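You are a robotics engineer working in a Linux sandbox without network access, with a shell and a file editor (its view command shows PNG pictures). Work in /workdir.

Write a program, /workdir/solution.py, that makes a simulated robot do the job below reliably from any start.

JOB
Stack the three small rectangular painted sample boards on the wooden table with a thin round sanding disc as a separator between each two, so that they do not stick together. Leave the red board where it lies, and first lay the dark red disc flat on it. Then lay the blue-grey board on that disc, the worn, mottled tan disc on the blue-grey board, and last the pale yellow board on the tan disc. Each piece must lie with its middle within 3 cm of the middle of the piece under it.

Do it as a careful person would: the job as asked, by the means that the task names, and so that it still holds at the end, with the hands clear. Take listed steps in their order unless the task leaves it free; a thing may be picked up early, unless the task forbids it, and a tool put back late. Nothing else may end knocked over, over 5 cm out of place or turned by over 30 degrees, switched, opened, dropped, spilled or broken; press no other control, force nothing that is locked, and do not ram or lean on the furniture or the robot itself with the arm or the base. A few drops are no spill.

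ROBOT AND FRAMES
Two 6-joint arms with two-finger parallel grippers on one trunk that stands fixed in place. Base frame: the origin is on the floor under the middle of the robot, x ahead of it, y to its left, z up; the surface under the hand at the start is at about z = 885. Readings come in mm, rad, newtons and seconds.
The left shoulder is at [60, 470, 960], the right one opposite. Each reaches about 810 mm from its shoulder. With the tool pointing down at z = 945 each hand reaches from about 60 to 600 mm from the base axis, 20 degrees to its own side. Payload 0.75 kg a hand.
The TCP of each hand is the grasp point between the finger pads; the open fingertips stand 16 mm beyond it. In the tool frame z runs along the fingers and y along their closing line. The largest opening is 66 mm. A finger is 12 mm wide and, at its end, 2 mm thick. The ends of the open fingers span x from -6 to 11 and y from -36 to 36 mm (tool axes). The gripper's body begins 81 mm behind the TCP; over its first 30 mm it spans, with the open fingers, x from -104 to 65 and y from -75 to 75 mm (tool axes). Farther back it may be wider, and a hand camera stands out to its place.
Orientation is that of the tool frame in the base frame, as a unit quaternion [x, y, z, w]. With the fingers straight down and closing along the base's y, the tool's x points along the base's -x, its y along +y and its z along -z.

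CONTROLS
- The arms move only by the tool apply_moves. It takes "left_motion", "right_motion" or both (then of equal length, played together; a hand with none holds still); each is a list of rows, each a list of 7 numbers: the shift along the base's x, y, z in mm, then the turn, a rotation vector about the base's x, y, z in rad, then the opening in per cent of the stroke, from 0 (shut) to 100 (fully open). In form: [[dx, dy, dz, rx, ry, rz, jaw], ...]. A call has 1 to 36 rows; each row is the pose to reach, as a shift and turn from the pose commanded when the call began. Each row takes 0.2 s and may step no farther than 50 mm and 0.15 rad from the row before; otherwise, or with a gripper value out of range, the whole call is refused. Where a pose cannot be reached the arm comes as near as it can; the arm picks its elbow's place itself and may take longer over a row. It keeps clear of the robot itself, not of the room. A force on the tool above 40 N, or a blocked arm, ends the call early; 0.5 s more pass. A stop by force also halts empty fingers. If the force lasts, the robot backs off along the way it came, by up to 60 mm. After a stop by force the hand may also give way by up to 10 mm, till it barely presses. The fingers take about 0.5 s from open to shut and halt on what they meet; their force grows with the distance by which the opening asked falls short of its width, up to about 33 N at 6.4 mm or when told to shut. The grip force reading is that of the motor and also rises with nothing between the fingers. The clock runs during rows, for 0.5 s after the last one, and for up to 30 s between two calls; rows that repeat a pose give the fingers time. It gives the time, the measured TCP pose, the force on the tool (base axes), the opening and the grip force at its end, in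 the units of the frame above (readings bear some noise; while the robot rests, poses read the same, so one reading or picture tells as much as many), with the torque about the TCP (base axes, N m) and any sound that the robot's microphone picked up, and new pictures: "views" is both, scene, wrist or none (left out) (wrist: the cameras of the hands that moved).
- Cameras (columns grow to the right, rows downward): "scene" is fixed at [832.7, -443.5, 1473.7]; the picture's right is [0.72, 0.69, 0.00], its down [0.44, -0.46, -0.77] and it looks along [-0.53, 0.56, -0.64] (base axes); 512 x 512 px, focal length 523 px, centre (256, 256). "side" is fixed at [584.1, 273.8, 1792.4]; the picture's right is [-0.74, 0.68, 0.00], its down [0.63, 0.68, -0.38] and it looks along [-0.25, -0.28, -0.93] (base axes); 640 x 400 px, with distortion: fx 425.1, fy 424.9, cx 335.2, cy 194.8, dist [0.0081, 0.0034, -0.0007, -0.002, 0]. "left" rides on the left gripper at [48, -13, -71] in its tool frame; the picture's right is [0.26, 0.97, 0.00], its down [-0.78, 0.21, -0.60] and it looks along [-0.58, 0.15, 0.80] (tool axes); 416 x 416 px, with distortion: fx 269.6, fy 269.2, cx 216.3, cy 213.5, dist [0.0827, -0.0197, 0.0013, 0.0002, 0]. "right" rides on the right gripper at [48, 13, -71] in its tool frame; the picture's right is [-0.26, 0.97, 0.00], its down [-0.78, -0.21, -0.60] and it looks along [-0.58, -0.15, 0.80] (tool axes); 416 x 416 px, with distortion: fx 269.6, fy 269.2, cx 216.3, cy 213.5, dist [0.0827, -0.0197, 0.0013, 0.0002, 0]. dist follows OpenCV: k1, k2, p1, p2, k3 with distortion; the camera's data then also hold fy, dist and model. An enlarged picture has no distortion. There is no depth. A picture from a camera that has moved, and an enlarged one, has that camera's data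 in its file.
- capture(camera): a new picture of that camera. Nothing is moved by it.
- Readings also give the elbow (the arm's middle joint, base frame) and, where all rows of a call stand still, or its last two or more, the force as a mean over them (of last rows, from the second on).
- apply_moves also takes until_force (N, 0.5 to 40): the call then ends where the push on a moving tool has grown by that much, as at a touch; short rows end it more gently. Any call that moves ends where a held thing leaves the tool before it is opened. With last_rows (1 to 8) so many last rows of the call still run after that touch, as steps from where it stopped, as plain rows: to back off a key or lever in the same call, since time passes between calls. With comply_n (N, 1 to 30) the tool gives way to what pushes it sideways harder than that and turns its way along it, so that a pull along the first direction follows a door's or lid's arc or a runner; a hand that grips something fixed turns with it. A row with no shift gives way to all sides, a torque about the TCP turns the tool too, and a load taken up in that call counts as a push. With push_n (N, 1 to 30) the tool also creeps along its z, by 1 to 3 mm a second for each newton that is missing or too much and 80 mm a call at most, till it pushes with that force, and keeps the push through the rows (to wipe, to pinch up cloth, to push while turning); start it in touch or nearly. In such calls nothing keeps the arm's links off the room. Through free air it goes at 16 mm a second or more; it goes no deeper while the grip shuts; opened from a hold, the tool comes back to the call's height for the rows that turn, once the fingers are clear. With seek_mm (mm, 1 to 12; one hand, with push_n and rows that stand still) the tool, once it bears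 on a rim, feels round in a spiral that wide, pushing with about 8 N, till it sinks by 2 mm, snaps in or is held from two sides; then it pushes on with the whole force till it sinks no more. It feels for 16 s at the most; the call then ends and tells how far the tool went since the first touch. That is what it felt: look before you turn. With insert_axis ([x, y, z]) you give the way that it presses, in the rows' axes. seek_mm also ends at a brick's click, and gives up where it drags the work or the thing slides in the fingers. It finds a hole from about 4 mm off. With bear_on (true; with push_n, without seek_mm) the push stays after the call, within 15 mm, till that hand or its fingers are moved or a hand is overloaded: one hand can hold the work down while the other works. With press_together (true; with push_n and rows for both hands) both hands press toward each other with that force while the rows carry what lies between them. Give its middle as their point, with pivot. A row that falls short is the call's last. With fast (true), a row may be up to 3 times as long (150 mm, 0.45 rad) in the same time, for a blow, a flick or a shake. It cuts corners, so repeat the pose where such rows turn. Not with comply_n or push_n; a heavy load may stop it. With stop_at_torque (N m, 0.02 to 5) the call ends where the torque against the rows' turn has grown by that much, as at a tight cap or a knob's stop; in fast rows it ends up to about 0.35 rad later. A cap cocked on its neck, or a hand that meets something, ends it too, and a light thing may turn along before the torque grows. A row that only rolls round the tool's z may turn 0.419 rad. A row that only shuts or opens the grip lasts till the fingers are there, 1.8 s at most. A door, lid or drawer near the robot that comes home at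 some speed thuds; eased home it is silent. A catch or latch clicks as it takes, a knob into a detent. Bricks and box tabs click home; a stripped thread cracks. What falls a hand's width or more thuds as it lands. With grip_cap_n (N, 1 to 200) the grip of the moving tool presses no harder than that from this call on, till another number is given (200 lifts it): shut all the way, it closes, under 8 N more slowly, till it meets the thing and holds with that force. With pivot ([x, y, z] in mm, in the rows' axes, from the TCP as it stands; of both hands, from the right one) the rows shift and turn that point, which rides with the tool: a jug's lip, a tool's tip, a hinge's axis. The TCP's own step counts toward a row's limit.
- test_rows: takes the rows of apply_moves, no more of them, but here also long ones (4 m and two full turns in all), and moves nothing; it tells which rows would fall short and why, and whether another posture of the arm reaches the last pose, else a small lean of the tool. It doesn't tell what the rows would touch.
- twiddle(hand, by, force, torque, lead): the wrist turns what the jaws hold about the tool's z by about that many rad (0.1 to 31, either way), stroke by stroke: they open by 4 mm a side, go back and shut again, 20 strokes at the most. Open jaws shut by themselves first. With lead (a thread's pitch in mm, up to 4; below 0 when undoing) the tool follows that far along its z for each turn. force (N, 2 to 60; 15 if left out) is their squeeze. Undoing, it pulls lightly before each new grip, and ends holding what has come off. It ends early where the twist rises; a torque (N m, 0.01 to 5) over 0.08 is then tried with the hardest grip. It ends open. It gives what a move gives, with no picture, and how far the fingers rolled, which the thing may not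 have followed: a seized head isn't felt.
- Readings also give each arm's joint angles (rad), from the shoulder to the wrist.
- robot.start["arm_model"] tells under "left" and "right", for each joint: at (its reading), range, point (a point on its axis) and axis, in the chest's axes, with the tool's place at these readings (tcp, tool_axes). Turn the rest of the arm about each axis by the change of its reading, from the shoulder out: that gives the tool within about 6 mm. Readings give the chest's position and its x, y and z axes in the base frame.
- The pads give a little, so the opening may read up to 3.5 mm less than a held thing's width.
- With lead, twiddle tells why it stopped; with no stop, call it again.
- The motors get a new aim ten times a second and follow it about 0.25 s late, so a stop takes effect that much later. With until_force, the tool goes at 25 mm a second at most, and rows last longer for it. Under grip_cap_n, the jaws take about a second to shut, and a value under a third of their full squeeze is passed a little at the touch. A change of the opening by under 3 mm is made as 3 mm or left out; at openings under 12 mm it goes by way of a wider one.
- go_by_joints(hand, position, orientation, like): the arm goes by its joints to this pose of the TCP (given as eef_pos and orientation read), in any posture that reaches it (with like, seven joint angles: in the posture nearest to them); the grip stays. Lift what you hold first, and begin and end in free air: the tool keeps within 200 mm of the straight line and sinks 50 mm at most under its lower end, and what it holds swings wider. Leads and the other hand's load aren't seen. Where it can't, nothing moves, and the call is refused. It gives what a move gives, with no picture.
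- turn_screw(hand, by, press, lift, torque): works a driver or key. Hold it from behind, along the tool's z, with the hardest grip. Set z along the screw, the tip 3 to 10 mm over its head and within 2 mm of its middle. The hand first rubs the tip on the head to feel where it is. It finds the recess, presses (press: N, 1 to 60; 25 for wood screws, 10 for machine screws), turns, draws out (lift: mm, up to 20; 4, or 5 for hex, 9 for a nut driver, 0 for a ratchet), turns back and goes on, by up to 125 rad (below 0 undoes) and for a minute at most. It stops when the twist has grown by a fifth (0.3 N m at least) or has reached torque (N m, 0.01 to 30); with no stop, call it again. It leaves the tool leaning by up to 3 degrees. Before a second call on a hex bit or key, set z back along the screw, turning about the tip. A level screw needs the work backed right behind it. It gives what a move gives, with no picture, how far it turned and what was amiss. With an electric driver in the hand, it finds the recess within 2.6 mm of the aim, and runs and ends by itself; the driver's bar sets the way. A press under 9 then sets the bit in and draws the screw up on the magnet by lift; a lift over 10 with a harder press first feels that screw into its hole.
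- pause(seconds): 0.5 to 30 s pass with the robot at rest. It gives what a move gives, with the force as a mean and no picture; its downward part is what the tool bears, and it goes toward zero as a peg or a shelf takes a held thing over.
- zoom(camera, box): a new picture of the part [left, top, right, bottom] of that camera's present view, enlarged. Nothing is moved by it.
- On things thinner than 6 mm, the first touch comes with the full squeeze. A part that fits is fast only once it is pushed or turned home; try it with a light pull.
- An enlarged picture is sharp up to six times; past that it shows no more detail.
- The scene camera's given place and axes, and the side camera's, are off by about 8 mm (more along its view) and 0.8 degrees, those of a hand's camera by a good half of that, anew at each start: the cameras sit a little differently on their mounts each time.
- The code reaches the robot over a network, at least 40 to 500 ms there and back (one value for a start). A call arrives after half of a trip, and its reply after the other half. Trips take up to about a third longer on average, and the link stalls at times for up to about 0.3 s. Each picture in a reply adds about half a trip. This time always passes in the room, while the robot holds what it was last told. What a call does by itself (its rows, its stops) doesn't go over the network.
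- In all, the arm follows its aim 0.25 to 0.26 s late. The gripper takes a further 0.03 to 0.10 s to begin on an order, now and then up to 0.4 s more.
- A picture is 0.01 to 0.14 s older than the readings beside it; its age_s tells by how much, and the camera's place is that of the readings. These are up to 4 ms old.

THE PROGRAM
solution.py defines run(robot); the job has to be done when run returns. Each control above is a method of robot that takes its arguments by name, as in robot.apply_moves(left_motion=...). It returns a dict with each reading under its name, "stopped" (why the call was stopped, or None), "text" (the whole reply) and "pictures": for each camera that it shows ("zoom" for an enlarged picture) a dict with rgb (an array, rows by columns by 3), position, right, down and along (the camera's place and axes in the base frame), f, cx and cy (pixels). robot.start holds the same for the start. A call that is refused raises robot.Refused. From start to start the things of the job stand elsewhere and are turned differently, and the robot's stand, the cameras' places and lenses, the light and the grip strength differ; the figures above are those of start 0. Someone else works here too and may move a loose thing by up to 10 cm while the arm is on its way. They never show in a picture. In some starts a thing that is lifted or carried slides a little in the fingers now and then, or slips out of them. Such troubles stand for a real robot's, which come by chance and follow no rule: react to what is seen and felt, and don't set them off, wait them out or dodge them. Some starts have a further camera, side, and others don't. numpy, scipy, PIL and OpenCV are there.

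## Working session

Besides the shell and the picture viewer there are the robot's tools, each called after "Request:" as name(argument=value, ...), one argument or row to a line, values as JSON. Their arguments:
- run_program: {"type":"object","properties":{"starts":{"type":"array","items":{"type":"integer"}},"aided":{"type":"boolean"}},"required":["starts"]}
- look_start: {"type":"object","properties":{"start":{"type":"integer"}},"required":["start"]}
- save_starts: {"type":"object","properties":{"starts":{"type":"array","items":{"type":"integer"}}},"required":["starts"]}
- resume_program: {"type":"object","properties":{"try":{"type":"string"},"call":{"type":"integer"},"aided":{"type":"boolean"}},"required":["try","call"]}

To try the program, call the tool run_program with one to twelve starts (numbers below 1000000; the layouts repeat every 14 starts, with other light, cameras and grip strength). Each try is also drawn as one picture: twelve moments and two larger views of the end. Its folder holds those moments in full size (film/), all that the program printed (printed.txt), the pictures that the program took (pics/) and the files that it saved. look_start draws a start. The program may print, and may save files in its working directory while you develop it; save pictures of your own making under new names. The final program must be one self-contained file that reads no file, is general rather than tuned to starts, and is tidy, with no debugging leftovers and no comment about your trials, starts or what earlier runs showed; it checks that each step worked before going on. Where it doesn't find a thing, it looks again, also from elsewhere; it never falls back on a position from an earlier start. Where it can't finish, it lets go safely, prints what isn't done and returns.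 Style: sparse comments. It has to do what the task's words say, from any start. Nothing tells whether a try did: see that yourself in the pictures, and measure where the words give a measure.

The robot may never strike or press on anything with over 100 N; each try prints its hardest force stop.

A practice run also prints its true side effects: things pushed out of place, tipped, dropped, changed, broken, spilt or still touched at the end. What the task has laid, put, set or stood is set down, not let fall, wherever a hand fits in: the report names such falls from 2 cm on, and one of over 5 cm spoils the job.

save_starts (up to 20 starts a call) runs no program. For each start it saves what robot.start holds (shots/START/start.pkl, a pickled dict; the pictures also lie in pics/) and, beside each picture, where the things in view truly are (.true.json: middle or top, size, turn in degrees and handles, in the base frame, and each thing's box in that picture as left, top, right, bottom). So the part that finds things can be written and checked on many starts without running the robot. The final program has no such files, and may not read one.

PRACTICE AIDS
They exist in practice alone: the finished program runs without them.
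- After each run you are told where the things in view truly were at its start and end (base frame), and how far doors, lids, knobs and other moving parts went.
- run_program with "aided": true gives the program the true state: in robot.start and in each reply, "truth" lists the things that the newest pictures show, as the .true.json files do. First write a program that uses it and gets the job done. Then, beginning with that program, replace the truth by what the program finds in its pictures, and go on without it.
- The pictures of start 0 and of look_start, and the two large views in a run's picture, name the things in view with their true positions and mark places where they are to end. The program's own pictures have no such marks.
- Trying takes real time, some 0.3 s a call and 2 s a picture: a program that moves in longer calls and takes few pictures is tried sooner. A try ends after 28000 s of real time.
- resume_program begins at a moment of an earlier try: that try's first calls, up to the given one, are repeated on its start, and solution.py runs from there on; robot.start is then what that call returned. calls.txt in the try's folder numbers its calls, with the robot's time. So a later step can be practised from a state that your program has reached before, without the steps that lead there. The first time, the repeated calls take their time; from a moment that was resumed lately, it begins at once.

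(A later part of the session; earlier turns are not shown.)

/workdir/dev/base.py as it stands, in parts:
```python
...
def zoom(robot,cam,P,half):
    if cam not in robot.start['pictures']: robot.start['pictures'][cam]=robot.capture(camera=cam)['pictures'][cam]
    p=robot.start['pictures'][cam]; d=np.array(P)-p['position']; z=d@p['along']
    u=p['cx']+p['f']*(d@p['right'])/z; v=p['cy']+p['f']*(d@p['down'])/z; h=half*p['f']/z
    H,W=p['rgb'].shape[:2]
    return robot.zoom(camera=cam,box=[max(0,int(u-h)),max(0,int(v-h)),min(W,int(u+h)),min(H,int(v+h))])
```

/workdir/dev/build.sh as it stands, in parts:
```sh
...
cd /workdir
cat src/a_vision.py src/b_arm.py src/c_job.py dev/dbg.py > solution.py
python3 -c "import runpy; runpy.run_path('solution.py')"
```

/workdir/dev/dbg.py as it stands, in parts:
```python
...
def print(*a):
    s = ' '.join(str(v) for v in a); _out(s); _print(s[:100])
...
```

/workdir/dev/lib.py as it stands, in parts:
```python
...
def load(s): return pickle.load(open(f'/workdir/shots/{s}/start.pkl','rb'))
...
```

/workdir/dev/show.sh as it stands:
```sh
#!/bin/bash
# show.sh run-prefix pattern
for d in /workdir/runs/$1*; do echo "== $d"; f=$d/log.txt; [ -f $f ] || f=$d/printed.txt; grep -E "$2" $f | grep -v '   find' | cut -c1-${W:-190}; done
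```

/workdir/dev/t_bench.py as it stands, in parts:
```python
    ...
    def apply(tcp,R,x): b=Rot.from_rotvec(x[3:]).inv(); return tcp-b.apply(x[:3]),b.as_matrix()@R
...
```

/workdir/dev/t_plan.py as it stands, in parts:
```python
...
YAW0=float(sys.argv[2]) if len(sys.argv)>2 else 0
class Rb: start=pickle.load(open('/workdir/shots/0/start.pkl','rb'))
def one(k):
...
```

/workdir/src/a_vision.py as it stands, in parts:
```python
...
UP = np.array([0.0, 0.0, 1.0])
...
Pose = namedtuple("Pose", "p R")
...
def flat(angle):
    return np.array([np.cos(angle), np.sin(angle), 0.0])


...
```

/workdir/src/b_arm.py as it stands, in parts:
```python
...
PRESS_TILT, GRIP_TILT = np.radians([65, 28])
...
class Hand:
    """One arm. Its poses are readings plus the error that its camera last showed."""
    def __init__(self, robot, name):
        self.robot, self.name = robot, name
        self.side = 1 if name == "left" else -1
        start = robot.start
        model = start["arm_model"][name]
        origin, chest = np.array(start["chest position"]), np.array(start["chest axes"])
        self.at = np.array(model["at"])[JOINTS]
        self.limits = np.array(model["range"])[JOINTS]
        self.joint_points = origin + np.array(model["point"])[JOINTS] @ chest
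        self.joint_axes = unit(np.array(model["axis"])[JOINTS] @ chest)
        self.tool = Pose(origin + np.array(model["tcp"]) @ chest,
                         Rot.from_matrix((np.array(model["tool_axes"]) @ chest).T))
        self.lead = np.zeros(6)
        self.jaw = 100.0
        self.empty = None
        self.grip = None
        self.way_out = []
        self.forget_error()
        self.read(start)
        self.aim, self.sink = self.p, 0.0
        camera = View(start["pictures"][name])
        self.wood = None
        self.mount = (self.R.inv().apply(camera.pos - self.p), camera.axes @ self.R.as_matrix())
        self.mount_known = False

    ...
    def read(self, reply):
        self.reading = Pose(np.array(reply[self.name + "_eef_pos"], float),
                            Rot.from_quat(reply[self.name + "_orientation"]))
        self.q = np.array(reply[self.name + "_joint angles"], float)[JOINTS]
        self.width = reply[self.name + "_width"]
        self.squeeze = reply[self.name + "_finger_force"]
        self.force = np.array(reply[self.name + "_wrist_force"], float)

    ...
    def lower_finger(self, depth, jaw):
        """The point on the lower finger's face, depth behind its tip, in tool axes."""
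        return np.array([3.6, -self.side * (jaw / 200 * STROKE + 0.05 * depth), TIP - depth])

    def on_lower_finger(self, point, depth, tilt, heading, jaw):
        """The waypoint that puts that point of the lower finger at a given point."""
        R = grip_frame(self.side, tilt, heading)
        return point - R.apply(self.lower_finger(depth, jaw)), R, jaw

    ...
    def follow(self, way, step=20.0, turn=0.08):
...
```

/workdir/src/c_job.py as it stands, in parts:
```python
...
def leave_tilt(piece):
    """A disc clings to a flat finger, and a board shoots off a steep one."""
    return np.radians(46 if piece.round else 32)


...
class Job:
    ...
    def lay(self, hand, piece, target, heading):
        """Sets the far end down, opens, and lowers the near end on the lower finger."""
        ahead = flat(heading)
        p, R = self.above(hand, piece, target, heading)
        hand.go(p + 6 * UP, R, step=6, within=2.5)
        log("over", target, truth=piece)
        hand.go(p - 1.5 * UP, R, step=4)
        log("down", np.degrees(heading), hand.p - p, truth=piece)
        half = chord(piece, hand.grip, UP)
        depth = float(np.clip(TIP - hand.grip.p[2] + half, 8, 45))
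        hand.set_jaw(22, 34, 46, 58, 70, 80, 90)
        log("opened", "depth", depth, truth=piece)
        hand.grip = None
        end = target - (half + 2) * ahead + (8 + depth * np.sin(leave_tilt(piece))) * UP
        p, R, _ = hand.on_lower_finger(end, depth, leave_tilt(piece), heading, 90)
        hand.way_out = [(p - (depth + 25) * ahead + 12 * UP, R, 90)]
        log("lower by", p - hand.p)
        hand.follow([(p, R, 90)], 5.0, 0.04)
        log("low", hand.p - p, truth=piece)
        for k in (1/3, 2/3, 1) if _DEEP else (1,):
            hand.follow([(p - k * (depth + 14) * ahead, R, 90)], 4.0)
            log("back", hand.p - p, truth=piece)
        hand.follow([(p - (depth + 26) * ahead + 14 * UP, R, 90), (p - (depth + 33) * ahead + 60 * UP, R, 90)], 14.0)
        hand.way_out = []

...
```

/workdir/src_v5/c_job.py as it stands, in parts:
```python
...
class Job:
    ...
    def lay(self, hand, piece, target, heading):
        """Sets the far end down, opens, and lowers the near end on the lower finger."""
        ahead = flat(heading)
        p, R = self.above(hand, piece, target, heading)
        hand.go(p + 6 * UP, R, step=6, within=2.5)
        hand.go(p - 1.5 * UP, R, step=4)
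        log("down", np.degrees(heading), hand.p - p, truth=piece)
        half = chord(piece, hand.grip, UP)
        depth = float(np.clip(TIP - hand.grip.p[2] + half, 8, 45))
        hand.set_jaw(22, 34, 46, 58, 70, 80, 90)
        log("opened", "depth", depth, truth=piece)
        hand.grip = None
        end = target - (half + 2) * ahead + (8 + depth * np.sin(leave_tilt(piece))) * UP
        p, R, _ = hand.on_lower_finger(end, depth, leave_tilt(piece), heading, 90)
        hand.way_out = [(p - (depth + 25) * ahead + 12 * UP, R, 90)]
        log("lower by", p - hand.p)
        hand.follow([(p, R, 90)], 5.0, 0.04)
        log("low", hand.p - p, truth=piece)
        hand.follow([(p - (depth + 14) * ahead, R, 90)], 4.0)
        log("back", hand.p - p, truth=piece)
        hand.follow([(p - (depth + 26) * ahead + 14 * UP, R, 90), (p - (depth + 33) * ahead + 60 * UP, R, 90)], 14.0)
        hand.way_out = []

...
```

```bash
cd /workdir && W=230 dev/show.sh 042 'over \[|down|opened|low \[|back|under|laid' | sed -E 's/\.0([],])/\1/g'
```

```text
== /workdir/runs/042_start210013
[15 25s] hover [-0.4  0.8 51.2] new=[375.7 310.2 886. ] err[6.7 0.2 0. ] y15 t0
[44 64s] over [425.  104.3 891. ] TRUE ([411, 106, 924], 16, 27) UNDER ([420, 105, 888], -102, 0)
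[46 65s] down -0.00 [-0.5 -1.4 -1.5] TRUE ([411, 103, 919], 15, 25) UNDER ([420, 105, 888], -102, 0)
[48 69s] opened depth 27.02 TRUE ([406, 103, 904], 14, 11) UNDER ([420, 105, 888], -102, 0)
[50 72s] low [0.4 1.3 1.7] TRUE ([422, 103, 902], 12, 9) UNDER ([420, 105, 888], -102, 0)
[52 74s] back [-12.8  -1.9  -0.7] TRUE ([419, 102, 897], 13, 4) UNDER ([418, 104, 888], -102, 0)
[54 76s] back [-26.9  -0.3  -0.7] TRUE ([416, 103, 892], 12, 0) UNDER ([413, 105, 888], -102, 0)
[56 77s] back [-41.6  -0.6  -0.9] TRUE ([413, 103, 892], 11, 0) UNDER ([411, 105, 888], -102, 0)
[61 82s] laid [-7.7 -1.4  2. ] new=[417.3 102.8 892. ] err[ 4.3 -0.2  0. ] y11 t0
[63 90s] hover [-0.1  3.3 54.7] slate=[536.  340.9 888. ] err[10.  -2.1  0. ] y90 t0
[96 134s] over [420.6 103.4 893. ] TRUE ([408, 103, 931], 91, 27) UNDER ([413, 103, 892], 11, 0)
[98 136s] down -0.00 [ 0.6  1.9 -0.2] TRUE ([409, 106, 924], 91, 27) UNDER ([413, 103, 892], 11, 0)
[100 139s] opened depth 30.38 TRUE ([405, 106, 911], 91, 14) UNDER ([413, 103, 892], 11, 0)
[102 141s] low [-1.  0.  0.] TRUE ([415, 105, 905], 91, 9) UNDER ([414, 103, 892], 11, 0)
[104 143s] back [-15.2  -1.4  -1.6] TRUE ([414, 105, 902], 92, 6) UNDER ([415, 104, 892], 11, 0)
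[106 145s] back [-28.9  -0.7   0.1] TRUE ([414, 106, 896], 91, 0) UNDER ([415, 104, 892], 11, 0)
[108 147s] back [-44.3   0.8   0.8] TRUE ([414, 106, 896], 91, 0) UNDER ([415, 104, 892], 11, 0)
[113 152s] under 0.46 [1.  0.1 0. ] new=[418.5 103.  892. ] err[ 3.5 -1.   0. ] y11 t0
[113 152s] laid [0.8 2.1 6. ] slate=[419.3 105.1 896. ] err[ 5.3 -0.9 -0. ] y91 t0
[115 159s] hover [-2.4 -2.  52.9] used=[391.8 -20.9 886. ] err[ 1.8 -0.9  0. ] y90 t0
[146 200s] over [421.6 104.7 899. ] TRUE ([408, 103, 934], 127, 27) UNDER ([414, 106, 896], 91, 0)
[148 201s] down 36.00 [ 2.1 -0.7  0.8] TRUE ([411, 101, 928], 127, 27) UNDER ([414, 106, 896], 91, 0)
[150 205s] opened depth 28.74 TRUE ([406, 98, 913], 128, 12) UNDER ([414, 106, 896], 91, 0)
[152 207s] low [-0.5 -2.  -2.1] TRUE ([416, 105, 909], 128, 9) UNDER ([414, 106, 896], 91, 0)
[154 209s] back [-13.2  -4.7   2.1] TRUE ([414, 107, 907], 125, 6) UNDER ([414, 106, 896], 91, 0)
[156 211s] back [-22.7 -17.1  -0.4] TRUE ([409, 101, 902], 127, 2) UNDER ([414, 106, 896], 91, 0)
[158 213s] back [-33.8 -24.4  -0.7] TRUE ([410, 101, 900], 127, 0) UNDER ([414, 106, 896], 91, 0)
[163 220s] laid [-4.5 -4.4  2. ] used=[414.8 100.7 900. ] err[ 4.8 -0.3  0. ] y127 t0
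[165 227s] hover [ 1.9 -3.2 53.1] straw=[535.1  -9.6 888. ] err[ 5.1 -2.6 -0. ] y90 t0
[182 252s] hover [-3.2 -1.5 53.6] straw=[464.8 -39.4 888. ] err[ 3.8 -2.4  0. ] y90 t0
[213 294s] over [419.1 102.1 901. ] TRUE ([407, 100, 937], 115, 27) UNDER ([410, 101, 900], 127, 0)
[215 296s] down 24.00 [-0.5  2.3  0.7] TRUE ([406, 104, 931], 115, 26) UNDER ([410, 101, 900], 127, 0)
[217 299s] opened depth 27.83 TRUE ([402, 102, 918], 115, 13) UNDER ([410, 101, 900], 127, 0)
[219 301s] low [-1.5 -0.1 -0.8] TRUE ([413, 104, 912], 115, 7) UNDER ([411, 102, 900], 127, 0)
[221 303s] back [-11.6  -5.    0.9] TRUE ([412, 103, 910], 116, 6) UNDER ([410, 101, 900], 127, 0)
[223 304s] back [-26.  -11.   -0.5] TRUE ([409, 102, 906], 116, 2) UNDER ([410, 101, 900], 127, 0)
[225 306s] back [-38.1 -17.2   1.1] TRUE ([409, 102, 904], 115, 0) UNDER ([410, 101, 900], 127, 0)
[230 313s] under 0.38 [ 0.9 -0.2  0. ] used=[415.8 100.4 900. ] err[ 5.8 -0.6  0. ] y127 t0
[230 313s] laid [-1.9  1.9  6. ] straw=[413.8 102.3 904. ] err[ 4.8  0.3 -0. ] y115 t0
== /workdir/runs/042_start27
[15 28s] hover [-2.1  1.2 52.9] new=[367.6 311.9 886. ] err[-1.4  1.9  0. ] y15 t0
[32 54s] hover [-97.5 -29.4  98.1] new=[355.5 291.2 886. ] err[-1.5  1.2  0. ] y14 t0
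[64 103s] over [421.3 105.6 891. ] TRUE ([412, 104, 928], -2, 27) UNDER ([420, 105, 888], -102, 0)
[66 105s] down -0.00 [-0.8  0.5 -1.1] TRUE ([412, 105, 921], -1, 27) UNDER ([420, 105, 888], -102, 0)
[68 109s] opened depth 31.76 TRUE ([407, 105, 906], -2, 13) UNDER ([420, 105, 888], -102, 0)
[70 112s] low [-1.  -1.4 -0.4] TRUE ([423, 104, 903], 0, 11) UNDER ([420, 105, 888], -102, 0)
[72 114s] back [-14.5  -0.4  -1.2] TRUE ([422, 104, 898], -1, 6) UNDER ([420, 105, 888], -102, 0)
[74 117s] back [-29.9   0.1   0.7] TRUE ([421, 104, 892], -1, 0) UNDER ([420, 105, 888], -102, 0)
[76 119s] back [-46.2   0.1   0.5] TRUE ([421, 104, 892], -1, 0) UNDER ([420, 105, 888], -102, 0)
[81 125s] laid [ 1.5 -0.6  2. ] new=[422.8 105.  892. ] err[ 1.8  1.  -0. ] y-1 t0
[83 133s] hover [-0.8  3.1 53.2] slate=[525.2 347.4 888. ] err[-0.8  4.4  0. ] y90 t0
[103 165s] hover [-0.8  3.5 53.6] slate=[299.8 220.1 888. ] err[-1.2  2.1  0. ] y89 t0
[132 209s] over [422.2 105.1 893. ] TRUE ([414, 101, 934], 89, 28) UNDER ([421, 104, 892], -1, 0)
[134 211s] down -0.00 [ 0.5  1.3 -0.9] TRUE ([416, 104, 926], 89, 28) UNDER ([421, 104, 892], -1, 0)
[136 216s] opened depth 29.69 TRUE ([411, 104, 912], 89, 15) UNDER ([422, 104, 892], -1, 0)
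[138 218s] low [-0.5 -0.9  0.5] TRUE ([423, 103, 908], 90, 11) UNDER ([422, 104, 892], -1, 0)
[140 220s] back [-14.9  -1.7   0. ] TRUE ([421, 102, 905], 90, 8) UNDER ([421, 104, 892], -1, 0)
[142 223s] back [-29.4   0.7   0.3] TRUE ([421, 103, 896], 89, 0) UNDER ([421, 104, 892], -1, 0)
[144 225s] back [-43.5   0.   -0.7] TRUE ([421, 103, 896], 89, 0) UNDER ([421, 104, 892], -1, 0)
[149 231s] under 0.42 [-0.2 -0.1  0. ] new=[422.6 104.8 892. ] err[1.6 0.8 0. ] y-1 t0
[149 231s] laid [-0.8 -1.6  6. ] slate=[421.9 103.3 896. ] err[0.9 0.3 0. ] y89 t0
[151 239s] hover [-1.  -1.9 52.3] used=[392.5 -20.6 886. ] err[ 2.5 -0.6  0. ] y90 t0
[167 263s] hover [-115.4  -63.5   94.6] used=[362.8 -37.5 886. ] err[ 2.8 -0.5 -0. ] y90 t0
[187 293s] hover [-108.2  -52.6  100.2] used=[297.5 -63.3 886. ] err[ 2.5 -1.3  0. ] y82 t0
[218 340s] over [421.7 104.2 899. ] TRUE ([415, 101, 937], 122, 28) UNDER ([421, 103, 896], 89, 0)
[220 342s] down 36.00 [-2.   0.9 -0.9] TRUE ([412, 101, 929], 122, 28) UNDER ([421, 103, 896], 89, 0)
[222 345s] opened depth 30.00 TRUE ([409, 98, 914], 121, 13) UNDER ([421, 103, 896], 89, 0)
[224 348s] low [ 0.4 -2.1 -1.8] TRUE ([422, 104, 911], 124, 10) UNDER ([421, 103, 896], 89, 0)
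[226 351s] back [-11.7  -6.9   1. ] TRUE ([420, 104, 908], 122, 7) UNDER ([421, 103, 896], 89, 0)
[228 353s] back [-23.5 -17.1   0.8] TRUE ([420, 104, 900], 121, 0) UNDER ([421, 103, 896], 89, 0)
[230 355s] back [-36.1 -25.2  -0.4] TRUE ([420, 104, 900], 121, 0) UNDER ([421, 103, 896], 89, 0)
[235 363s] laid [-1.   1.2  2. ] used=[420.9 104.6 900. ] err[0.9 0.6 0. ] y121 t0
[237 371s] hover [ -9.9 -16.7  91.4] straw=[533.1  -6.9 888. ] err[ 3.1  0.1 -0. ] y90 t0
[257 404s] hover [ 0.2 -3.9 51.9] straw=[468.6 -29.7 888. ] err[ 3.6 -0.7 -0. ] y88 t0
[277 436s] hover [-0.  -1.5 53.6] straw=[297.1 -88.7 888. ] err[ 3.1 -1.7  0. ] y88 t0
[305 479s] over [421.2 104.7 901. ] TRUE ([414, 102, 942], 113, 27) UNDER ([420, 104, 900], 121, 0)
[307 481s] down 24.00 [ 1.7 -0.2 -0.9] TRUE ([415, 101, 933], 114, 28) UNDER ([420, 104, 900], 121, 0)
[309 486s] opened depth 21.62 TRUE ([412, 100, 918], 113, 14) UNDER ([420, 104, 900], 121, 0)
[311 488s] low [-1.6 -0.7 -0.2] TRUE ([422, 105, 912], 113, 8) UNDER ([420, 104, 900], 122, 1)
[313 490s] back [-10.1  -2.2   1.6] TRUE ([421, 106, 911], 112, 7) UNDER ([420, 104, 900], 122, 1)
[315 492s] back [-22.4  -9.8   0.3] TRUE ([422, 106, 904], 113, 0) UNDER ([420, 104, 900], 122, 0)
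[317 495s] back [-31.9 -15.1   0.7] TRUE ([422, 106, 904], 113, 0) UNDER ([420, 104, 900], 122, 0)
[322 502s] under 0.38 [ 0.3 -0.6  0. ] used=[421.3 103.7 900. ] err[ 1.3 -0.3  0. ] y122 t0
[322 502s] laid [2.6 1.9 6. ] straw=[424.  105.6 904. ] err[ 2.  -0.4  0. ] y113 t0
== /workdir/runs/042_start600032
[18 35s] hover [-2.2  1.  52.7] new=[447.5 241.3 886. ] err[2.5 5.3 0. ] y-121 t0
[48 81s] over [486.   72.2 891. ] TRUE ([477, 70, 926], -117, 29) UNDER ([484, 69, 888], 103, 0)
[50 83s] down -0.00 [ 0.3  0.2 -1.5] TRUE ([477, 69, 921], -117, 28) UNDER ([484, 69, 888], 103, 0)
[52 86s] opened depth 32.55 TRUE ([472, 69, 904], -120, 11) UNDER ([484, 69, 888], 103, 0)
[54 89s] low [0.1 0.4 1. ] TRUE ([485, 68, 907], -117, 14) UNDER ([484, 69, 888], 103, 0)
[56 91s] back [-13.9  -0.6   4.1] TRUE ([483, 67, 904], -117, 11) UNDER ([484, 69, 888], 103, 0)
[58 94s] back [-31.6   0.1  -0.3] TRUE ([483, 68, 892], -118, 0) UNDER ([484, 69, 888], 103, 0)
[60 96s] back [-46.8   0.5   0.2] TRUE ([483, 68, 892], -118, 0) UNDER ([484, 69, 888], 103, 0)
[65 102s] laid [-1.1 -1.2  2. ] new=[484.9  71.  892. ] err[1.9 3.  0. ] y-118 t0
[67 113s] hover [-0.8  1.4 50. ] slate=[606.6 212.8 888. ] err[3.6 4.8 0. ] y90 t0
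[99 163s] over [485.5  71.3 893. ] TRUE ([478, 68, 931], 91, 29) UNDER ([483, 68, 892], -118, 0)
[101 165s] down -0.00 [-1.1 -1.1  1. ] TRUE ([476, 67, 927], 91, 29) UNDER ([483, 68, 892], -118, 0)
[103 168s] opened depth 29.63 TRUE ([472, 66, 911], 90, 14) UNDER ([483, 68, 892], -118, 0)
[105 170s] low [0.6 1.5 2.1] TRUE ([488, 69, 907], 90, 11) UNDER ([483, 68, 892], -118, 0)
[107 172s] back [-13.7  -1.6   2.1] TRUE ([486, 68, 905], 91, 9) UNDER ([482, 68, 892], -118, 0)
[109 174s] back [-28.6  -0.9   1.7] TRUE ([487, 68, 896], 91, 0) UNDER ([482, 68, 892], -118, 0)
[111 177s] back [-43.5   1.   -0.6] TRUE ([487, 68, 896], 91, 0) UNDER ([482, 68, 892], -118, 0)
[116 183s] under 0.55 [-1.1 -0.1  0. ] new=[484.   70.7 892. ] err[2.  2.7 0. ] y-118 t0
[116 183s] laid [5.  0.5 6. ] slate=[488.9  71.2 896. ] err[1.9 3.2 0. ] y91 t0
[118 190s] hover [-0.7 -2.  52. ] used=[ 440.4 -117.9  886. ] err[0.4 2.1 0. ] y90 t0
[148 236s] over [487.8  71.6 899. ] TRUE ([482, 63, 934], 127, 29) UNDER ([487, 68, 896], 91, 0)
[150 238s] down 36.00 [-1.8  1.5  1.9] TRUE ([480, 66, 933], 127, 29) UNDER ([487, 68, 896], 91, 0)
[152 241s] opened depth 31.88 TRUE ([476, 63, 914], 126, 13) UNDER ([487, 68, 896], 91, 0)
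[154 244s] low [ 2.6 -1.6  2.5] TRUE ([484, 71, 913], 125, 12) UNDER ([487, 68, 896], 91, 0)
[156 246s] back [-12.5  -6.9   3.7] TRUE ([482, 72, 908], 123, 7) UNDER ([487, 68, 896], 91, 0)
[158 249s] back [-24.2 -18.1   0.7] TRUE ([482, 72, 900], 123, 0) UNDER ([487, 68, 896], 91, 0)
[160 251s] back [-36.9 -27.1   0.8] TRUE ([482, 72, 900], 123, 0) UNDER ([487, 68, 896], 91, 0)
[165 258s] laid [-5.4  3.9  2. ] used=[483.6  75.1 900. ] err[1.6 3.1 0. ] y123 t0
[167 266s] hover [-0.5 -3.2 50.7] straw=[ 595.5 -183.   888. ] err[ 0.5  1.  -0. ] y90 t0
[198 315s] over [484.6  73.7 901. ] TRUE ([478, 66, 942], 115, 28) UNDER ([482, 72, 900], 123, 0)
[200 318s] down 24.00 [-0.  -1.9 -4.4] TRUE ([479, 64, 931], 115, 26) UNDER ([482, 72, 900], 123, 1)
[202 320s] opened depth 27.98 TRUE ([476, 63, 915], 115, 11) UNDER ([482, 72, 900], 123, 0)
[204 323s] low [-0.4  0.3  0.7] TRUE ([486, 71, 914], 114, 10) UNDER ([483, 73, 900], 123, 0)
[206 325s] back [-12.7  -3.    4.7] TRUE ([485, 71, 913], 114, 9) UNDER ([483, 73, 900], 123, 0)
[208 327s] back [-25.8 -12.5   1.2] TRUE ([491, 73, 904], 114, 0) UNDER ([483, 73, 900], 123, 0)
[210 330s] back [-37.9 -16.8   0.5] TRUE ([491, 73, 904], 114, 0) UNDER ([483, 73, 900], 123, 0)
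[215 337s] under 0.56 [1.4 0.8 0. ] used=[484.9  75.8 900. ] err[1.9 2.8 0. ] y123 t0
[215 337s] laid [8.3 0.1 6. ] straw=[493.3  75.9 904. ] err[ 2.3  2.9 -0. ] y114 t0
```

```bash
cd /workdir && ls runs/041_start600032; sed -n 84,97p runs/041_start600032/calls.txt | cut -c1-400; grep -h 'held' runs/042*/log.txt | grep -o 'err.*' | awk 'NR%2==0'
```

```text
calls.txt
film
film.png
log.txt
pics
printed.txt
solution.py
84 150.8 s apply_moves
85 151.1 s zoom
86 153.6 s apply_moves
87 154.0 s zoom
88 155.5 s apply_moves
89 156.7 s apply_moves
90 159.3 s apply_moves
91 161.0 s apply_moves
92 164.0 s apply_moves
93 166.2 s apply_moves
94 170.1 s apply_moves
95 170.4 s capture
96 172.5 s zoom
97 177.3 s apply_moves
err[ 6.  -0.8  2. ] y16 t27
err[ 5.2 -0.4  1.1] y90 t28
err[ 6.8 -1.8  2.9] y128 t27
err[ 6.3 -1.5  2.8] y115 t28
err[ 0.5  1.8 -0.3] y-1 t28
err[ 0.3  2.8 -3.2] y89 t27
err[ 1.8 -0.2 -0.9] y121 t28
err[ 0.5  0.7 -0.8] y113 t27
err[ 1.2  3.7 -1.5] y-117 t28
err[ 0.6  4.7 -1.3] y91 t29
err[ 0.9  2.6 -0.3] y126 t28
err[ 1.   3.7 -0.5] y115 t30
```

```bash
cd /workdir && cp solution.py /tmp/solution_deep.py && cat > solution.py <<'E'
import numpy as np
def run(robot):
    p = robot.capture(camera="scene")["pictures"]["scene"]
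    d = np.array([450, 69, 910.0]) - p["position"]
    z = d @ p["along"]; u = p["cx"] + p["f"] * (d @ p["right"]) / z; v = p["cy"] + p["f"] * (d @ p["down"]) / z
    r = robot.zoom(camera="scene", box=[int(u - 60), int(v - 60), int(u + 60), int(v + 60)])
    for t in r["truth"]: print(t["name"][:6], t["centre"], t["yaw"], t["tilt"])
    robot.capture(camera="left")
    print(robot.start["left_eef_pos"], robot.start["left_wrist_force"])
E
```

```text
(no output)
```

Request:
resume_program(
  try="041_start600032",
  call=90,
  aided=true,
)

```text
start 600032: the program ran to its end; ended at 161 s after 3 calls; force stops 0; side effects: chip is still touched; picture: runs/043_start600032/film.png
truly, at the start (base frame, mm): new sanding disc middle [445.0, 236.0, 886.0], turned -121.0 degrees; brick sample board middle [484.0, 69.0, 888.0], turned 103.0 degrees; slate sample board middle [603.0, 208.0, 888.0], turned 90.0 degrees; used sanding disc middle [440.0, -120.0, 886.0], turned 90.0 degrees; straw sample board middle [595.0, -184.0, 888.0], turned 90.0 degrees
truly, at the end (base frame, mm): new sanding disc middle [483.0, 66.0, 892.0], turned -118.0 degrees; brick sample board middle [484.0, 69.0, 888.0], turned 103.0 degrees; slate sample board middle [473.0, 69.0, 911.0], turned 90.0 degrees; used sanding disc middle [440.0, -120.0, 886.0], turned 90.0 degrees; straw sample board middle [595.0, -184.0, 888.0], turned 90.0 degrees
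new sa [483.0, 66.0, 892.0] -118.0 0
brick  [484.0, 69.0, 888.0] 103.0 0
slate  [473.0, 69.0, 911.0] 90.0 14
used s [440.0, -120.0, 886.0] 90.0 0
straw  [595.0, -184.0, 888.0] 90.0 0
[438.2, 55.6, 955.1] [1.5, -0.3, 3.4]
```

Request:
resume_program(
  try="041_start600032",
  call=91,
  aided=true,
)

```text
start 600032: the program ran to its end; ended at 163 s after 3 calls; force stops 0; side effects: chip is still touched; picture: runs/044_start600032/film.png
truly, at the start (base frame, mm): new sanding disc middle [445.0, 236.0, 886.0], turned -121.0 degrees; brick sample board middle [484.0, 69.0, 888.0], turned 103.0 degrees; slate sample board middle [603.0, 208.0, 888.0], turned 90.0 degrees; used sanding disc middle [440.0, -120.0, 886.0], turned 90.0 degrees; straw sample board middle [595.0, -184.0, 888.0], turned 90.0 degrees
truly, at the end (base frame, mm): new sanding disc middle [483.0, 66.0, 892.0], turned -118.0 degrees; brick sample board middle [484.0, 69.0, 888.0], turned 103.0 degrees; slate sample board middle [485.0, 69.0, 908.0], turned 91.0 degrees; used sanding disc middle [440.0, -120.0, 886.0], turned 90.0 degrees; straw sample board middle [595.0, -184.0, 888.0], turned 90.0 degrees
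new sa [483.0, 66.0, 892.0] -118.0 0
brick  [484.0, 69.0, 888.0] 103.0 0
slate  [485.0, 69.0, 908.0] 91.0 11
used s [440.0, -120.0, 886.0] 90.0 0
straw  [595.0, -184.0, 888.0] 90.0 0
[451.6, 56.7, 946.1] [-9.4, 15.6, 0.8]
```

Request:
resume_program(
  try="041_start600032",
  call=92,
  aided=true,
)

```text
start 600032: the program ran to its end; ended at 166 s after 3 calls; force stops 0; side effects: none; picture: runs/045_start600032/film.png
truly, at the start (base frame, mm): new sanding disc middle [445.0, 236.0, 886.0], turned -121.0 degrees; brick sample board middle [484.0, 69.0, 888.0], turned 103.0 degrees; slate sample board middle [603.0, 208.0, 888.0], turned 90.0 degrees; used sanding disc middle [440.0, -120.0, 886.0], turned 90.0 degrees; straw sample board middle [595.0, -184.0, 888.0], turned 90.0 degrees
truly, at the end (base frame, mm): new sanding disc middle [474.0, 47.0, 892.0], turned -101.0 degrees; brick sample board middle [484.0, 69.0, 888.0], turned 103.0 degrees; slate sample board middle [469.0, 69.0, 896.0], turned 91.0 degrees; used sanding disc middle [440.0, -120.0, 886.0], turned 90.0 degrees; straw sample board middle [595.0, -184.0, 888.0], turned 90.0 degrees
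new sa [474.0, 47.0, 892.0] -101.0 0
brick  [484.0, 69.0, 888.0] 103.0 0
slate  [469.0, 69.0, 896.0] 91.0 0
used s [440.0, -120.0, 886.0] 90.0 0
straw  [595.0, -184.0, 888.0] 90.0 0
[409.1, 54.8, 949.3] [8.9, -15.5, -4.8]
```

```bash
cd /workdir
cat > dev/probe_lay.py <<'E'

def log(*a, **k): pass
def run(robot):
    np.set_printoptions(precision=0, suppress=True)
    p = robot.start["pictures"].get("zoom")
    hands = [n for n in ("left", "right") if robot.start[n + "_eef_pos"][0] > 300]
    name = hands[0]
    st = dict(robot.start)
    st.update(FIXED)
    st["pictures"] = robot.capture(camera=name)["pictures"]
    robot_start = robot.start
    class R_:
        start = st; Refused = robot.Refused; apply_moves = staticmethod(robot.apply_moves)
    hand = Hand(R_, name); hand.jaw = 90
    def truth():
        T = robot.capture(camera="scene")["truth"]
        return [next(t for t in T if t["name"].startswith(n)) for n in NAMES]
    up, low = truth()
    heading = np.radians(HEADING); ahead = flat(heading); half = 64 if up["size"][2] < 3 else 62.5
    t = np.radians(up["tilt"])
    near = np.array(up["centre"]) - half * (ahead * np.cos(t) - UP * np.sin(t)) - up["size"][2] / 2 * UP
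    depth = DEPTH_
    p, R, _ = hand.on_lower_finger(near, depth, GRIP_TILT, heading, 90)
    hand.error = Pose(p - hand.reading.p, R * hand.reading.R.inv())
    target = np.array(low["centre"]) + low["size"][2] / 2 * UP
    t0, t1 = np.radians([T0, T1])
    end = target - (half + 2) * ahead + (CLEAR_ + depth * np.sin(t0)) * UP
    p, R, _ = hand.on_lower_finger(end, depth, t0, heading, 90)
    hand.follow([(p, R, 90)], 5.0, 0.04)
    a, b = truth()
    tip = p + R.apply(hand.lower_finger(0, 90))
    way = [hand.on_lower_finger(tip - k * (depth + 14) * ahead, 0, t0 + min(1, k * 1.8) * (t1 - t0), heading, 90) for k in np.linspace(0, 1, 7)[1:]]
    hand.follow(way, 4.0, 0.04)
    c, d = truth()
    f = lambda x: np.array([(np.array(x["centre"]) - target) @ v for v in (ahead, np.cross(UP, ahead))])
    print(f"{T0}->{T1}: low {f(a)} tilt {a['tilt']} under {f(b)} | end {f(c)} tilt {c['tilt']} under {f(d)}")
E
cat > dev/probe_lay.sh <<'E'
#!/bin/bash
# probe_lay.sh start upper lower heading depth t0 t1 clear
cd /workdir
cat src/a_vision.py src/b_arm.py dev/probe_lay.py > solution.py
python3 - <<P >> solution.py
import pickle
S=pickle.load(open('/workdir/shots/0/start.pkl','rb'))
print("FIXED =",repr({k:S[k] for k in ('arm_model','chest position','chest axes')}).replace('array','np.array'))
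P
echo "NAMES=('$2','$3'); HEADING=$4; DEPTH_=$5; T0=$6; T1=$7; CLEAR_=$8" >> solution.py
E
chmod +x dev/probe_lay.sh; dev/probe_lay.sh 600032 slate new 0 30 32 32 8; python3 -c "import runpy; runpy.run_path('solution.py')"; grep -n 'capture\|zoom' runs/042_start210013/calls.txt | sed -n 1,400p | awk -F: '$1>95 && $1<103 || $1>212 && $1<220'
```

```text
97:97 134.7 s zoom
99:99 136.1 s zoom
101:101 139.6 s zoom
214:214 294.6 s zoom
216:216 296.0 s zoom
218:218 299.1 s zoom
```

Request:
resume_program(
  try="041_start600032",
  call=90,
  aided=true,
)

```text
start 600032: the program ran to its end; ended at 167 s after 6 calls; force stops 0; side effects: none; picture: runs/046_start600032/film.png
truly, at the start (base frame, mm): new sanding disc middle [445.0, 236.0, 886.0], turned -121.0 degrees; brick sample board middle [484.0, 69.0, 888.0], turned 103.0 degrees; slate sample board middle [603.0, 208.0, 888.0], turned 90.0 degrees; used sanding disc middle [440.0, -120.0, 886.0], turned 90.0 degrees; straw sample board middle [595.0, -184.0, 888.0], turned 90.0 degrees
truly, at the end (base frame, mm): new sanding disc middle [483.0, 66.0, 892.0], turned -118.0 degrees; brick sample board middle [484.0, 69.0, 888.0], turned 103.0 degrees; slate sample board middle [471.0, 65.0, 896.0], turned 91.0 degrees; used sanding disc middle [440.0, -120.0, 886.0], turned 90.0 degrees; straw sample board middle [595.0, -184.0, 888.0], turned 90.0 degrees
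32->32: low [-5.  1.] tilt 7 under [0. 0.] | end [-12.  -1.] tilt 0 under [0. 0.]
```

```bash
cd /workdir && sed -i 's|^    target = np.array(low\["centre"\])|    hand.lead = list(hand.rows([(hand.p - 9 * UP, hand.R, 90)], 4.0, 0.08))[-1][1]\n&|' dev/probe_lay.py && dev/probe_lay.sh 600032 slate new 0 30 32 32 8
```

```text
(no output)
```

Request:
resume_program(
  try="041_start600032",
  call=90,
  aided=true,
)

```text
start 600032: the program ran to its end; ended at 167 s after 6 calls; force stops 0; side effects: none; picture: runs/047_start600032/film.png
truly, at the start (base frame, mm): new sanding disc middle [445.0, 236.0, 886.0], turned -121.0 degrees; brick sample board middle [484.0, 69.0, 888.0], turned 103.0 degrees; slate sample board middle [603.0, 208.0, 888.0], turned 90.0 degrees; used sanding disc middle [440.0, -120.0, 886.0], turned 90.0 degrees; straw sample board middle [595.0, -184.0, 888.0], turned 90.0 degrees
truly, at the end (base frame, mm): new sanding disc middle [483.0, 66.0, 892.0], turned -118.0 degrees; brick sample board middle [484.0, 69.0, 888.0], turned 103.0 degrees; slate sample board middle [474.0, 66.0, 896.0], turned 91.0 degrees; used sanding disc middle [440.0, -120.0, 886.0], turned 90.0 degrees; straw sample board middle [595.0, -184.0, 888.0], turned 90.0 degrees
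32->32: low [-4.  0.] tilt 12 under [0. 0.] | end [-9.  0.] tilt 0 under [0. 0.]
```

```bash
cd /workdir && dev/probe_lay.sh 600032 slate new 0 30 38 38 10
```

```text
(no output)
```

Request:
resume_program(
  try="041_start600032",
  call=90,
  aided=true,
)

```text
start 600032: the program ran to its end; ended at 167 s after 6 calls; force stops 0; side effects: none; picture: runs/048_start600032/film.png
truly, at the start (base frame, mm): new sanding disc middle [445.0, 236.0, 886.0], turned -121.0 degrees; brick sample board middle [484.0, 69.0, 888.0], turned 103.0 degrees; slate sample board middle [603.0, 208.0, 888.0], turned 90.0 degrees; used sanding disc middle [440.0, -120.0, 886.0], turned 90.0 degrees; straw sample board middle [595.0, -184.0, 888.0], turned 90.0 degrees
truly, at the end (base frame, mm): new sanding disc middle [483.0, 66.0, 892.0], turned -118.0 degrees; brick sample board middle [484.0, 69.0, 888.0], turned 103.0 degrees; slate sample board middle [483.0, 65.0, 896.0], turned 92.0 degrees; used sanding disc middle [440.0, -120.0, 886.0], turned 90.0 degrees; straw sample board middle [595.0, -184.0, 888.0], turned 90.0 degrees
38->38: low [-5. -1.] tilt 15 under [0. 0.] | end [ 0. -1.] tilt 0 under [0. 0.]
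```

```bash
cd /workdir && dev/probe_lay.sh 600032 slate new 0 30 44 44 10
```

```text
(no output)
```

Request:
resume_program(
  try="041_start600032",
  call=90,
  aided=true,
)

```text
start 600032: the program ran to its end; ended at 167 s after 6 calls; force stops 0; side effects: none; picture: runs/049_start600032/film.png
truly, at the start (base frame, mm): new sanding disc middle [445.0, 236.0, 886.0], turned -121.0 degrees; brick sample board middle [484.0, 69.0, 888.0], turned 103.0 degrees; slate sample board middle [603.0, 208.0, 888.0], turned 90.0 degrees; used sanding disc middle [440.0, -120.0, 886.0], turned 90.0 degrees; straw sample board middle [595.0, -184.0, 888.0], turned 90.0 degrees
truly, at the end (base frame, mm): new sanding disc middle [483.0, 66.0, 892.0], turned -118.0 degrees; brick sample board middle [484.0, 69.0, 888.0], turned 103.0 degrees; slate sample board middle [482.0, 65.0, 896.0], turned 92.0 degrees; used sanding disc middle [440.0, -120.0, 886.0], turned 90.0 degrees; straw sample board middle [595.0, -184.0, 888.0], turned 90.0 degrees
44->44: low [-5. -2.] tilt 16 under [0. 0.] | end [-1. -1.] tilt 0 under [0. 0.]
```

```bash
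cd /workdir && dev/probe_lay.sh 600032 slate new 0 30 28 28 10
```

```text
(no output)
```

Request:
resume_program(
  try="041_start600032",
  call=90,
  aided=true,
)

```text
start 600032: the program ran to its end; ended at 166 s after 6 calls; force stops 0; side effects: none; picture: runs/050_start600032/film.png
truly, at the start (base frame, mm): new sanding disc middle [445.0, 236.0, 886.0], turned -121.0 degrees; brick sample board middle [484.0, 69.0, 888.0], turned 103.0 degrees; slate sample board middle [603.0, 208.0, 888.0], turned 90.0 degrees; used sanding disc middle [440.0, -120.0, 886.0], turned 90.0 degrees; straw sample board middle [595.0, -184.0, 888.0], turned 90.0 degrees
truly, at the end (base frame, mm): new sanding disc middle [483.0, 66.0, 892.0], turned -118.0 degrees; brick sample board middle [484.0, 69.0, 888.0], turned 103.0 degrees; slate sample board middle [472.0, 68.0, 896.0], turned 91.0 degrees; used sanding disc middle [440.0, -120.0, 886.0], turned 90.0 degrees; straw sample board middle [595.0, -184.0, 888.0], turned 90.0 degrees
28->28: low [-3.  2.] tilt 12 under [0. 0.] | end [-11.   2.] tilt 0 under [0. 0.]
```

```bash
cd /workdir && for s in 490004 910011; do for d in runs/*_start$s; do echo $d $(grep -E 'opened|down ' $d/log.txt | cut -c1-32 | tr '\n' ' '); grep -o 'laid \[[^]]*\]' $d/log.txt | tr '\n' ' '; echo; done; done; dev/probe_lay.sh 27 slate new 0 30 38 38 10
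```

```text
runs/021_start490004 [44 67s] down -0.00 [1. 0.8 0.5 [45 70s] opened depth 32.95 [83 134s] down -0.00 [-0.3 -0.2 [84 136s] opened depth 32.75 [119 195s] down 0.00 [ 0.4 -0.7 [120 198s] opened depth 33.81 [158 265s] down 0.00 [-0.3 -1.1 [159 268s] opened depth 31.32
laid [7.  1.3 2. ] laid [4.2 1.  6. ] laid [ 4.4 -0.9  2. ] laid [10.9 -1.2  6. ] 
runs/026_start490004 [44 66s] down -0.00 [ 0.9 0.2 - [46 69s] opened depth 32.29 TRUE [89 136s] down -0.00 [-0.3 0.1 [91 139s] opened depth 31.77 TRU [131 200s] down 0.00 [ 0.4 0.9 [133 205s] opened depth 33.44 TR [176 275s] down 0.00 [-1.1 -0. [178 279s] opened depth 30.09 TR [234 366s] down -0.00 [-2.4 0. [236 370s] opened depth 24.00 TR
laid [4.2 2.  2. ] laid [12.7  1.2  6. ] laid [ 4.6 -1.2  2. ] laid [29.  -2.5  6. ] laid [24.4  6.9  6. ] 
runs/027_start490004 [47 71s] down -0.00 [0.6 0.5 0.1 [48 74s] opened depth 34.52 [195 298s] down -0.00 [0.8 0.3 0 [196 302s] opened depth 32.18 [298 458s] down 0.00 [ 2.2 -0.5 [299 461s] opened depth 34.07 [355 554s] down 0.00 [ 0.6 -0.4 [356 556s] opened depth 30.39
laid [-38.2  -1.1   2. ] laid [-38.2  -1.    2. ] laid [-38.2  -1.    2. ] laid [-36.1  -0.9   2. ] laid [-35.4  -0.9   2. ] laid [-35.4  -0.8   2. ] laid [-31.4  -0.6   2. ] laid [-16.1   0.2   2. ] laid [-61.7   0.2   6. ] laid [-31.7  -1.5   6. ] laid [-39.9  -1.5   6. ] laid [-38.9  -1.6   6. ] laid [-6.5 -0.2  6. ] laid [-36.2  -1.8   2. ] laid [-10.3  -1.    2. ] laid [-76.4   3.7   6. ] laid [-76.4   4.    6. ] laid [-76.4   4.1   6. ] laid [-76.4   3.7   6. ] laid [-76.3   3.6   6. ] laid [-76.4   3.7   6. ] laid [-76.4   3.7   6. ] laid [-76.4   4.1   6. ] laid [-76.4   3.7   6. ] laid [-76.4   3.7   6. ] laid [-76.3   3.6   6. ] laid [-76.4   3.7   6. ] 
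runs/028_start490004 [49 74s] down -0.00 [-1.7 0.8 [51 77s] opened depth 33.83 TRUE [113 175s] down -0.00 [-0.7 -0.2 [115 178s] opened depth 33.73 TR [177 273s] down 0.00 [-0.2 0.7 [179 276s] opened depth 33.64 TR [243 383s] down 0.00 [-0.5 -0.3 [245 387s] opened depth 31.67 TR [335 531s] down -0.00 [-0.2 0.9 [337 534s] opened depth 13.55 TR
laid [-37.1  -0.3   2. ] laid [-17.9   0.2   2. ] laid [39.6 -1.4  6. ] laid [ 5.2 -9.5  6. ] laid [47.6  4.5  2. ] laid [ 2.6 -3.   2. ] laid [60.2 15.4  6. ] laid [59.3 22.5  6. ] laid [60.4 80.6  6. ] laid [1.8 6.2 6. ] 
runs/029_start490004 [45 69s] down -0.00 [ 0.3 0.2 - [46 72s] opened depth 33.57 [103 171s] down -0.00 [1.4 0.3 0 [104 174s] opened depth 32.35
laid [28.7 -1.6  2. ] laid [ 6.2 -4.9  2. ] laid [-73.3   0.3   6. ] laid [-53.8 -57.2   6. ] laid [ -6.6 -55.3   6. ] 
runs/032_start490004 [80 124s] down -0.00 [ 2.1 1.2 [81 127s] opened depth 33.64 [129 207s] down -0.00 [-0.1 1.3 [130 210s] opened depth 10.67 [230 365s] down 12.00 [ 0. -0.1 [231 367s] opened depth 32.37 [309 493s] down 12.00 [-0.4 -0.1 [310 496s] opened depth 32.45
laid [2.5 0.8 2. ] laid [3.5 0.9 6. ] laid [-110.6  -32.2    2. ] laid [-0.6 -0.   2. ] laid [ 5.7 -2.9  6. ] 
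runs/021_start910011 [42 55s] down -0.00 [0. 0.7 0.5 [43 58s] opened depth 33.73 [97 131s] down -0.00 [-1.1 -0.7 [98 133s] opened depth 30.74 [134 180s] down 0.00 [-0.2 -1.1 [135 182s] opened depth 32.27 [193 254s] down 0.00 [0.1 0.4 1. [194 256s] opened depth 31.52
laid [3.4 2.1 2. ] laid [3.7 1.7 6. ] laid [ 7.1 -0.4  2. ] laid [12.3 -1.   6. ] 
runs/026_start910011 [44 54s] down -0.00 [ 0.2 0.5 - [46 56s] opened depth 34.14 TRUE [106 132s] down -0.00 [ 0.6 -0.1 [108 134s] opened depth 28.28 TR [149 185s] down 0.00 [-0. -0.9 [151 188s] opened depth 32.83 TR [212 259s] down 0.00 [-0.7 0.8 [214 261s] opened depth 30.07 TR
laid [2.6 1.2 2. ] laid [15.3 -0.9  6. ] laid [ 6.1 -1.   2. ] laid [22.8 -2.4  6. ] 
```

```bash
cd /workdir && dev/probe_lay.sh 490004 straw used 0 31 32 32 9
```

```text
(no output)
```

Request:
resume_program(
  try="021_start490004",
  call=159,
  aided=true,
)

```text
start 490004: the program ran to its end; ended at 275 s after 6 calls; force stops 0; side effects: none; picture: runs/051_start490004/film.png
truly, at the start (base frame, mm): new sanding disc middle [390.0, 220.0, 886.0], turned 90.0 degrees; brick sample board middle [413.0, 47.0, 888.0], turned 16.0 degrees; slate sample board middle [535.0, 195.0, 888.0], turned 90.0 degrees; used sanding disc middle [390.0, -120.0, 886.0], turned 90.0 degrees; straw sample board middle [562.0, -178.0, 888.0], turned 90.0 degrees
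truly, at the end (base frame, mm): new sanding disc middle [419.0, 48.0, 892.0], turned 93.0 degrees; brick sample board middle [413.0, 47.0, 888.0], turned 16.0 degrees; slate sample board middle [424.0, 49.0, 896.0], turned 90.0 degrees; used sanding disc middle [427.0, 48.0, 900.0], turned 91.0 degrees; straw sample board middle [433.0, 49.0, 904.0], turned 88.0 degrees
32->32: low [0. 0.] tilt 12 under [0. 0.] | end [5. 1.] tilt 0 under [-1.  0.]
```

```bash
cd /workdir && dev/probe_lay.sh 490004 straw used 0 31 38 38 9
```

```text
(no output)
```

Request:
resume_program(
  try="021_start490004",
  call=159,
  aided=true,
)

```text
start 490004: the program ran to its end; ended at 275 s after 6 calls; force stops 0; side effects: none; picture: runs/052_start490004/film.png
truly, at the start (base frame, mm): new sanding disc middle [390.0, 220.0, 886.0], turned 90.0 degrees; brick sample board middle [413.0, 47.0, 888.0], turned 16.0 degrees; slate sample board middle [535.0, 195.0, 888.0], turned 90.0 degrees; used sanding disc middle [390.0, -120.0, 886.0], turned 90.0 degrees; straw sample board middle [562.0, -178.0, 888.0], turned 90.0 degrees
truly, at the end (base frame, mm): new sanding disc middle [419.0, 48.0, 892.0], turned 93.0 degrees; brick sample board middle [413.0, 47.0, 888.0], turned 16.0 degrees; slate sample board middle [424.0, 49.0, 896.0], turned 90.0 degrees; used sanding disc middle [427.0, 48.0, 900.0], turned 91.0 degrees; straw sample board middle [431.0, 48.0, 904.0], turned 88.0 degrees
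38->38: low [1. 0.] tilt 13 under [0. 0.] | end [3. 0.] tilt 0 under [-1.  0.]
```

```bash
cd /workdir && dev/probe_lay.sh 490004 straw used 0 31 42 42 9
```

```text
(no output)
```

Request:
resume_program(
  try="021_start490004",
  call=159,
  aided=true,
)

```text
start 490004: the program ran to its end; ended at 276 s after 6 calls; force stops 0; side effects: none; picture: runs/053_start490004/film.png
truly, at the start (base frame, mm): new sanding disc middle [390.0, 220.0, 886.0], turned 90.0 degrees; brick sample board middle [413.0, 47.0, 888.0], turned 16.0 degrees; slate sample board middle [535.0, 195.0, 888.0], turned 90.0 degrees; used sanding disc middle [390.0, -120.0, 886.0], turned 90.0 degrees; straw sample board middle [562.0, -178.0, 888.0], turned 90.0 degrees
truly, at the end (base frame, mm): new sanding disc middle [419.0, 48.0, 892.0], turned 93.0 degrees; brick sample board middle [413.0, 47.0, 888.0], turned 16.0 degrees; slate sample board middle [424.0, 49.0, 896.0], turned 90.0 degrees; used sanding disc middle [428.0, 48.0, 900.0], turned 91.0 degrees; straw sample board middle [439.0, 48.0, 904.0], turned 88.0 degrees
42->42: low [7. 0.] tilt 11 under [0. 0.] | end [11.  0.] tilt 0 under [0. 0.]
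```

```bash
cd /workdir && python3 - <<'E'
s=open('src/c_job.py').read()
s=s.replace('''        for k in (1/3, 2/3, 1) if _DEEP else (1,):
            hand.follow([(p - k * (depth + 14) * ahead, R, 90)], 4.0)
            log("back", hand.p - p, truth=piece)
''','''        hand.follow([(p - (depth + 14) * ahead, R, 90)], 4.0)
        log("back", hand.p - p, truth=piece)
''')
s=s.replace("np.radians(46 if piece.round else 32)","np.radians(46 if piece.round else 38)")
s=s.replace("(8 + depth * np.sin(leave_tilt(piece)))","(10 + depth * np.sin(leave_tilt(piece)))")
open('src/c_job.py','w').write(s)
E
dev/build.sh
```

```text
(no output)
```

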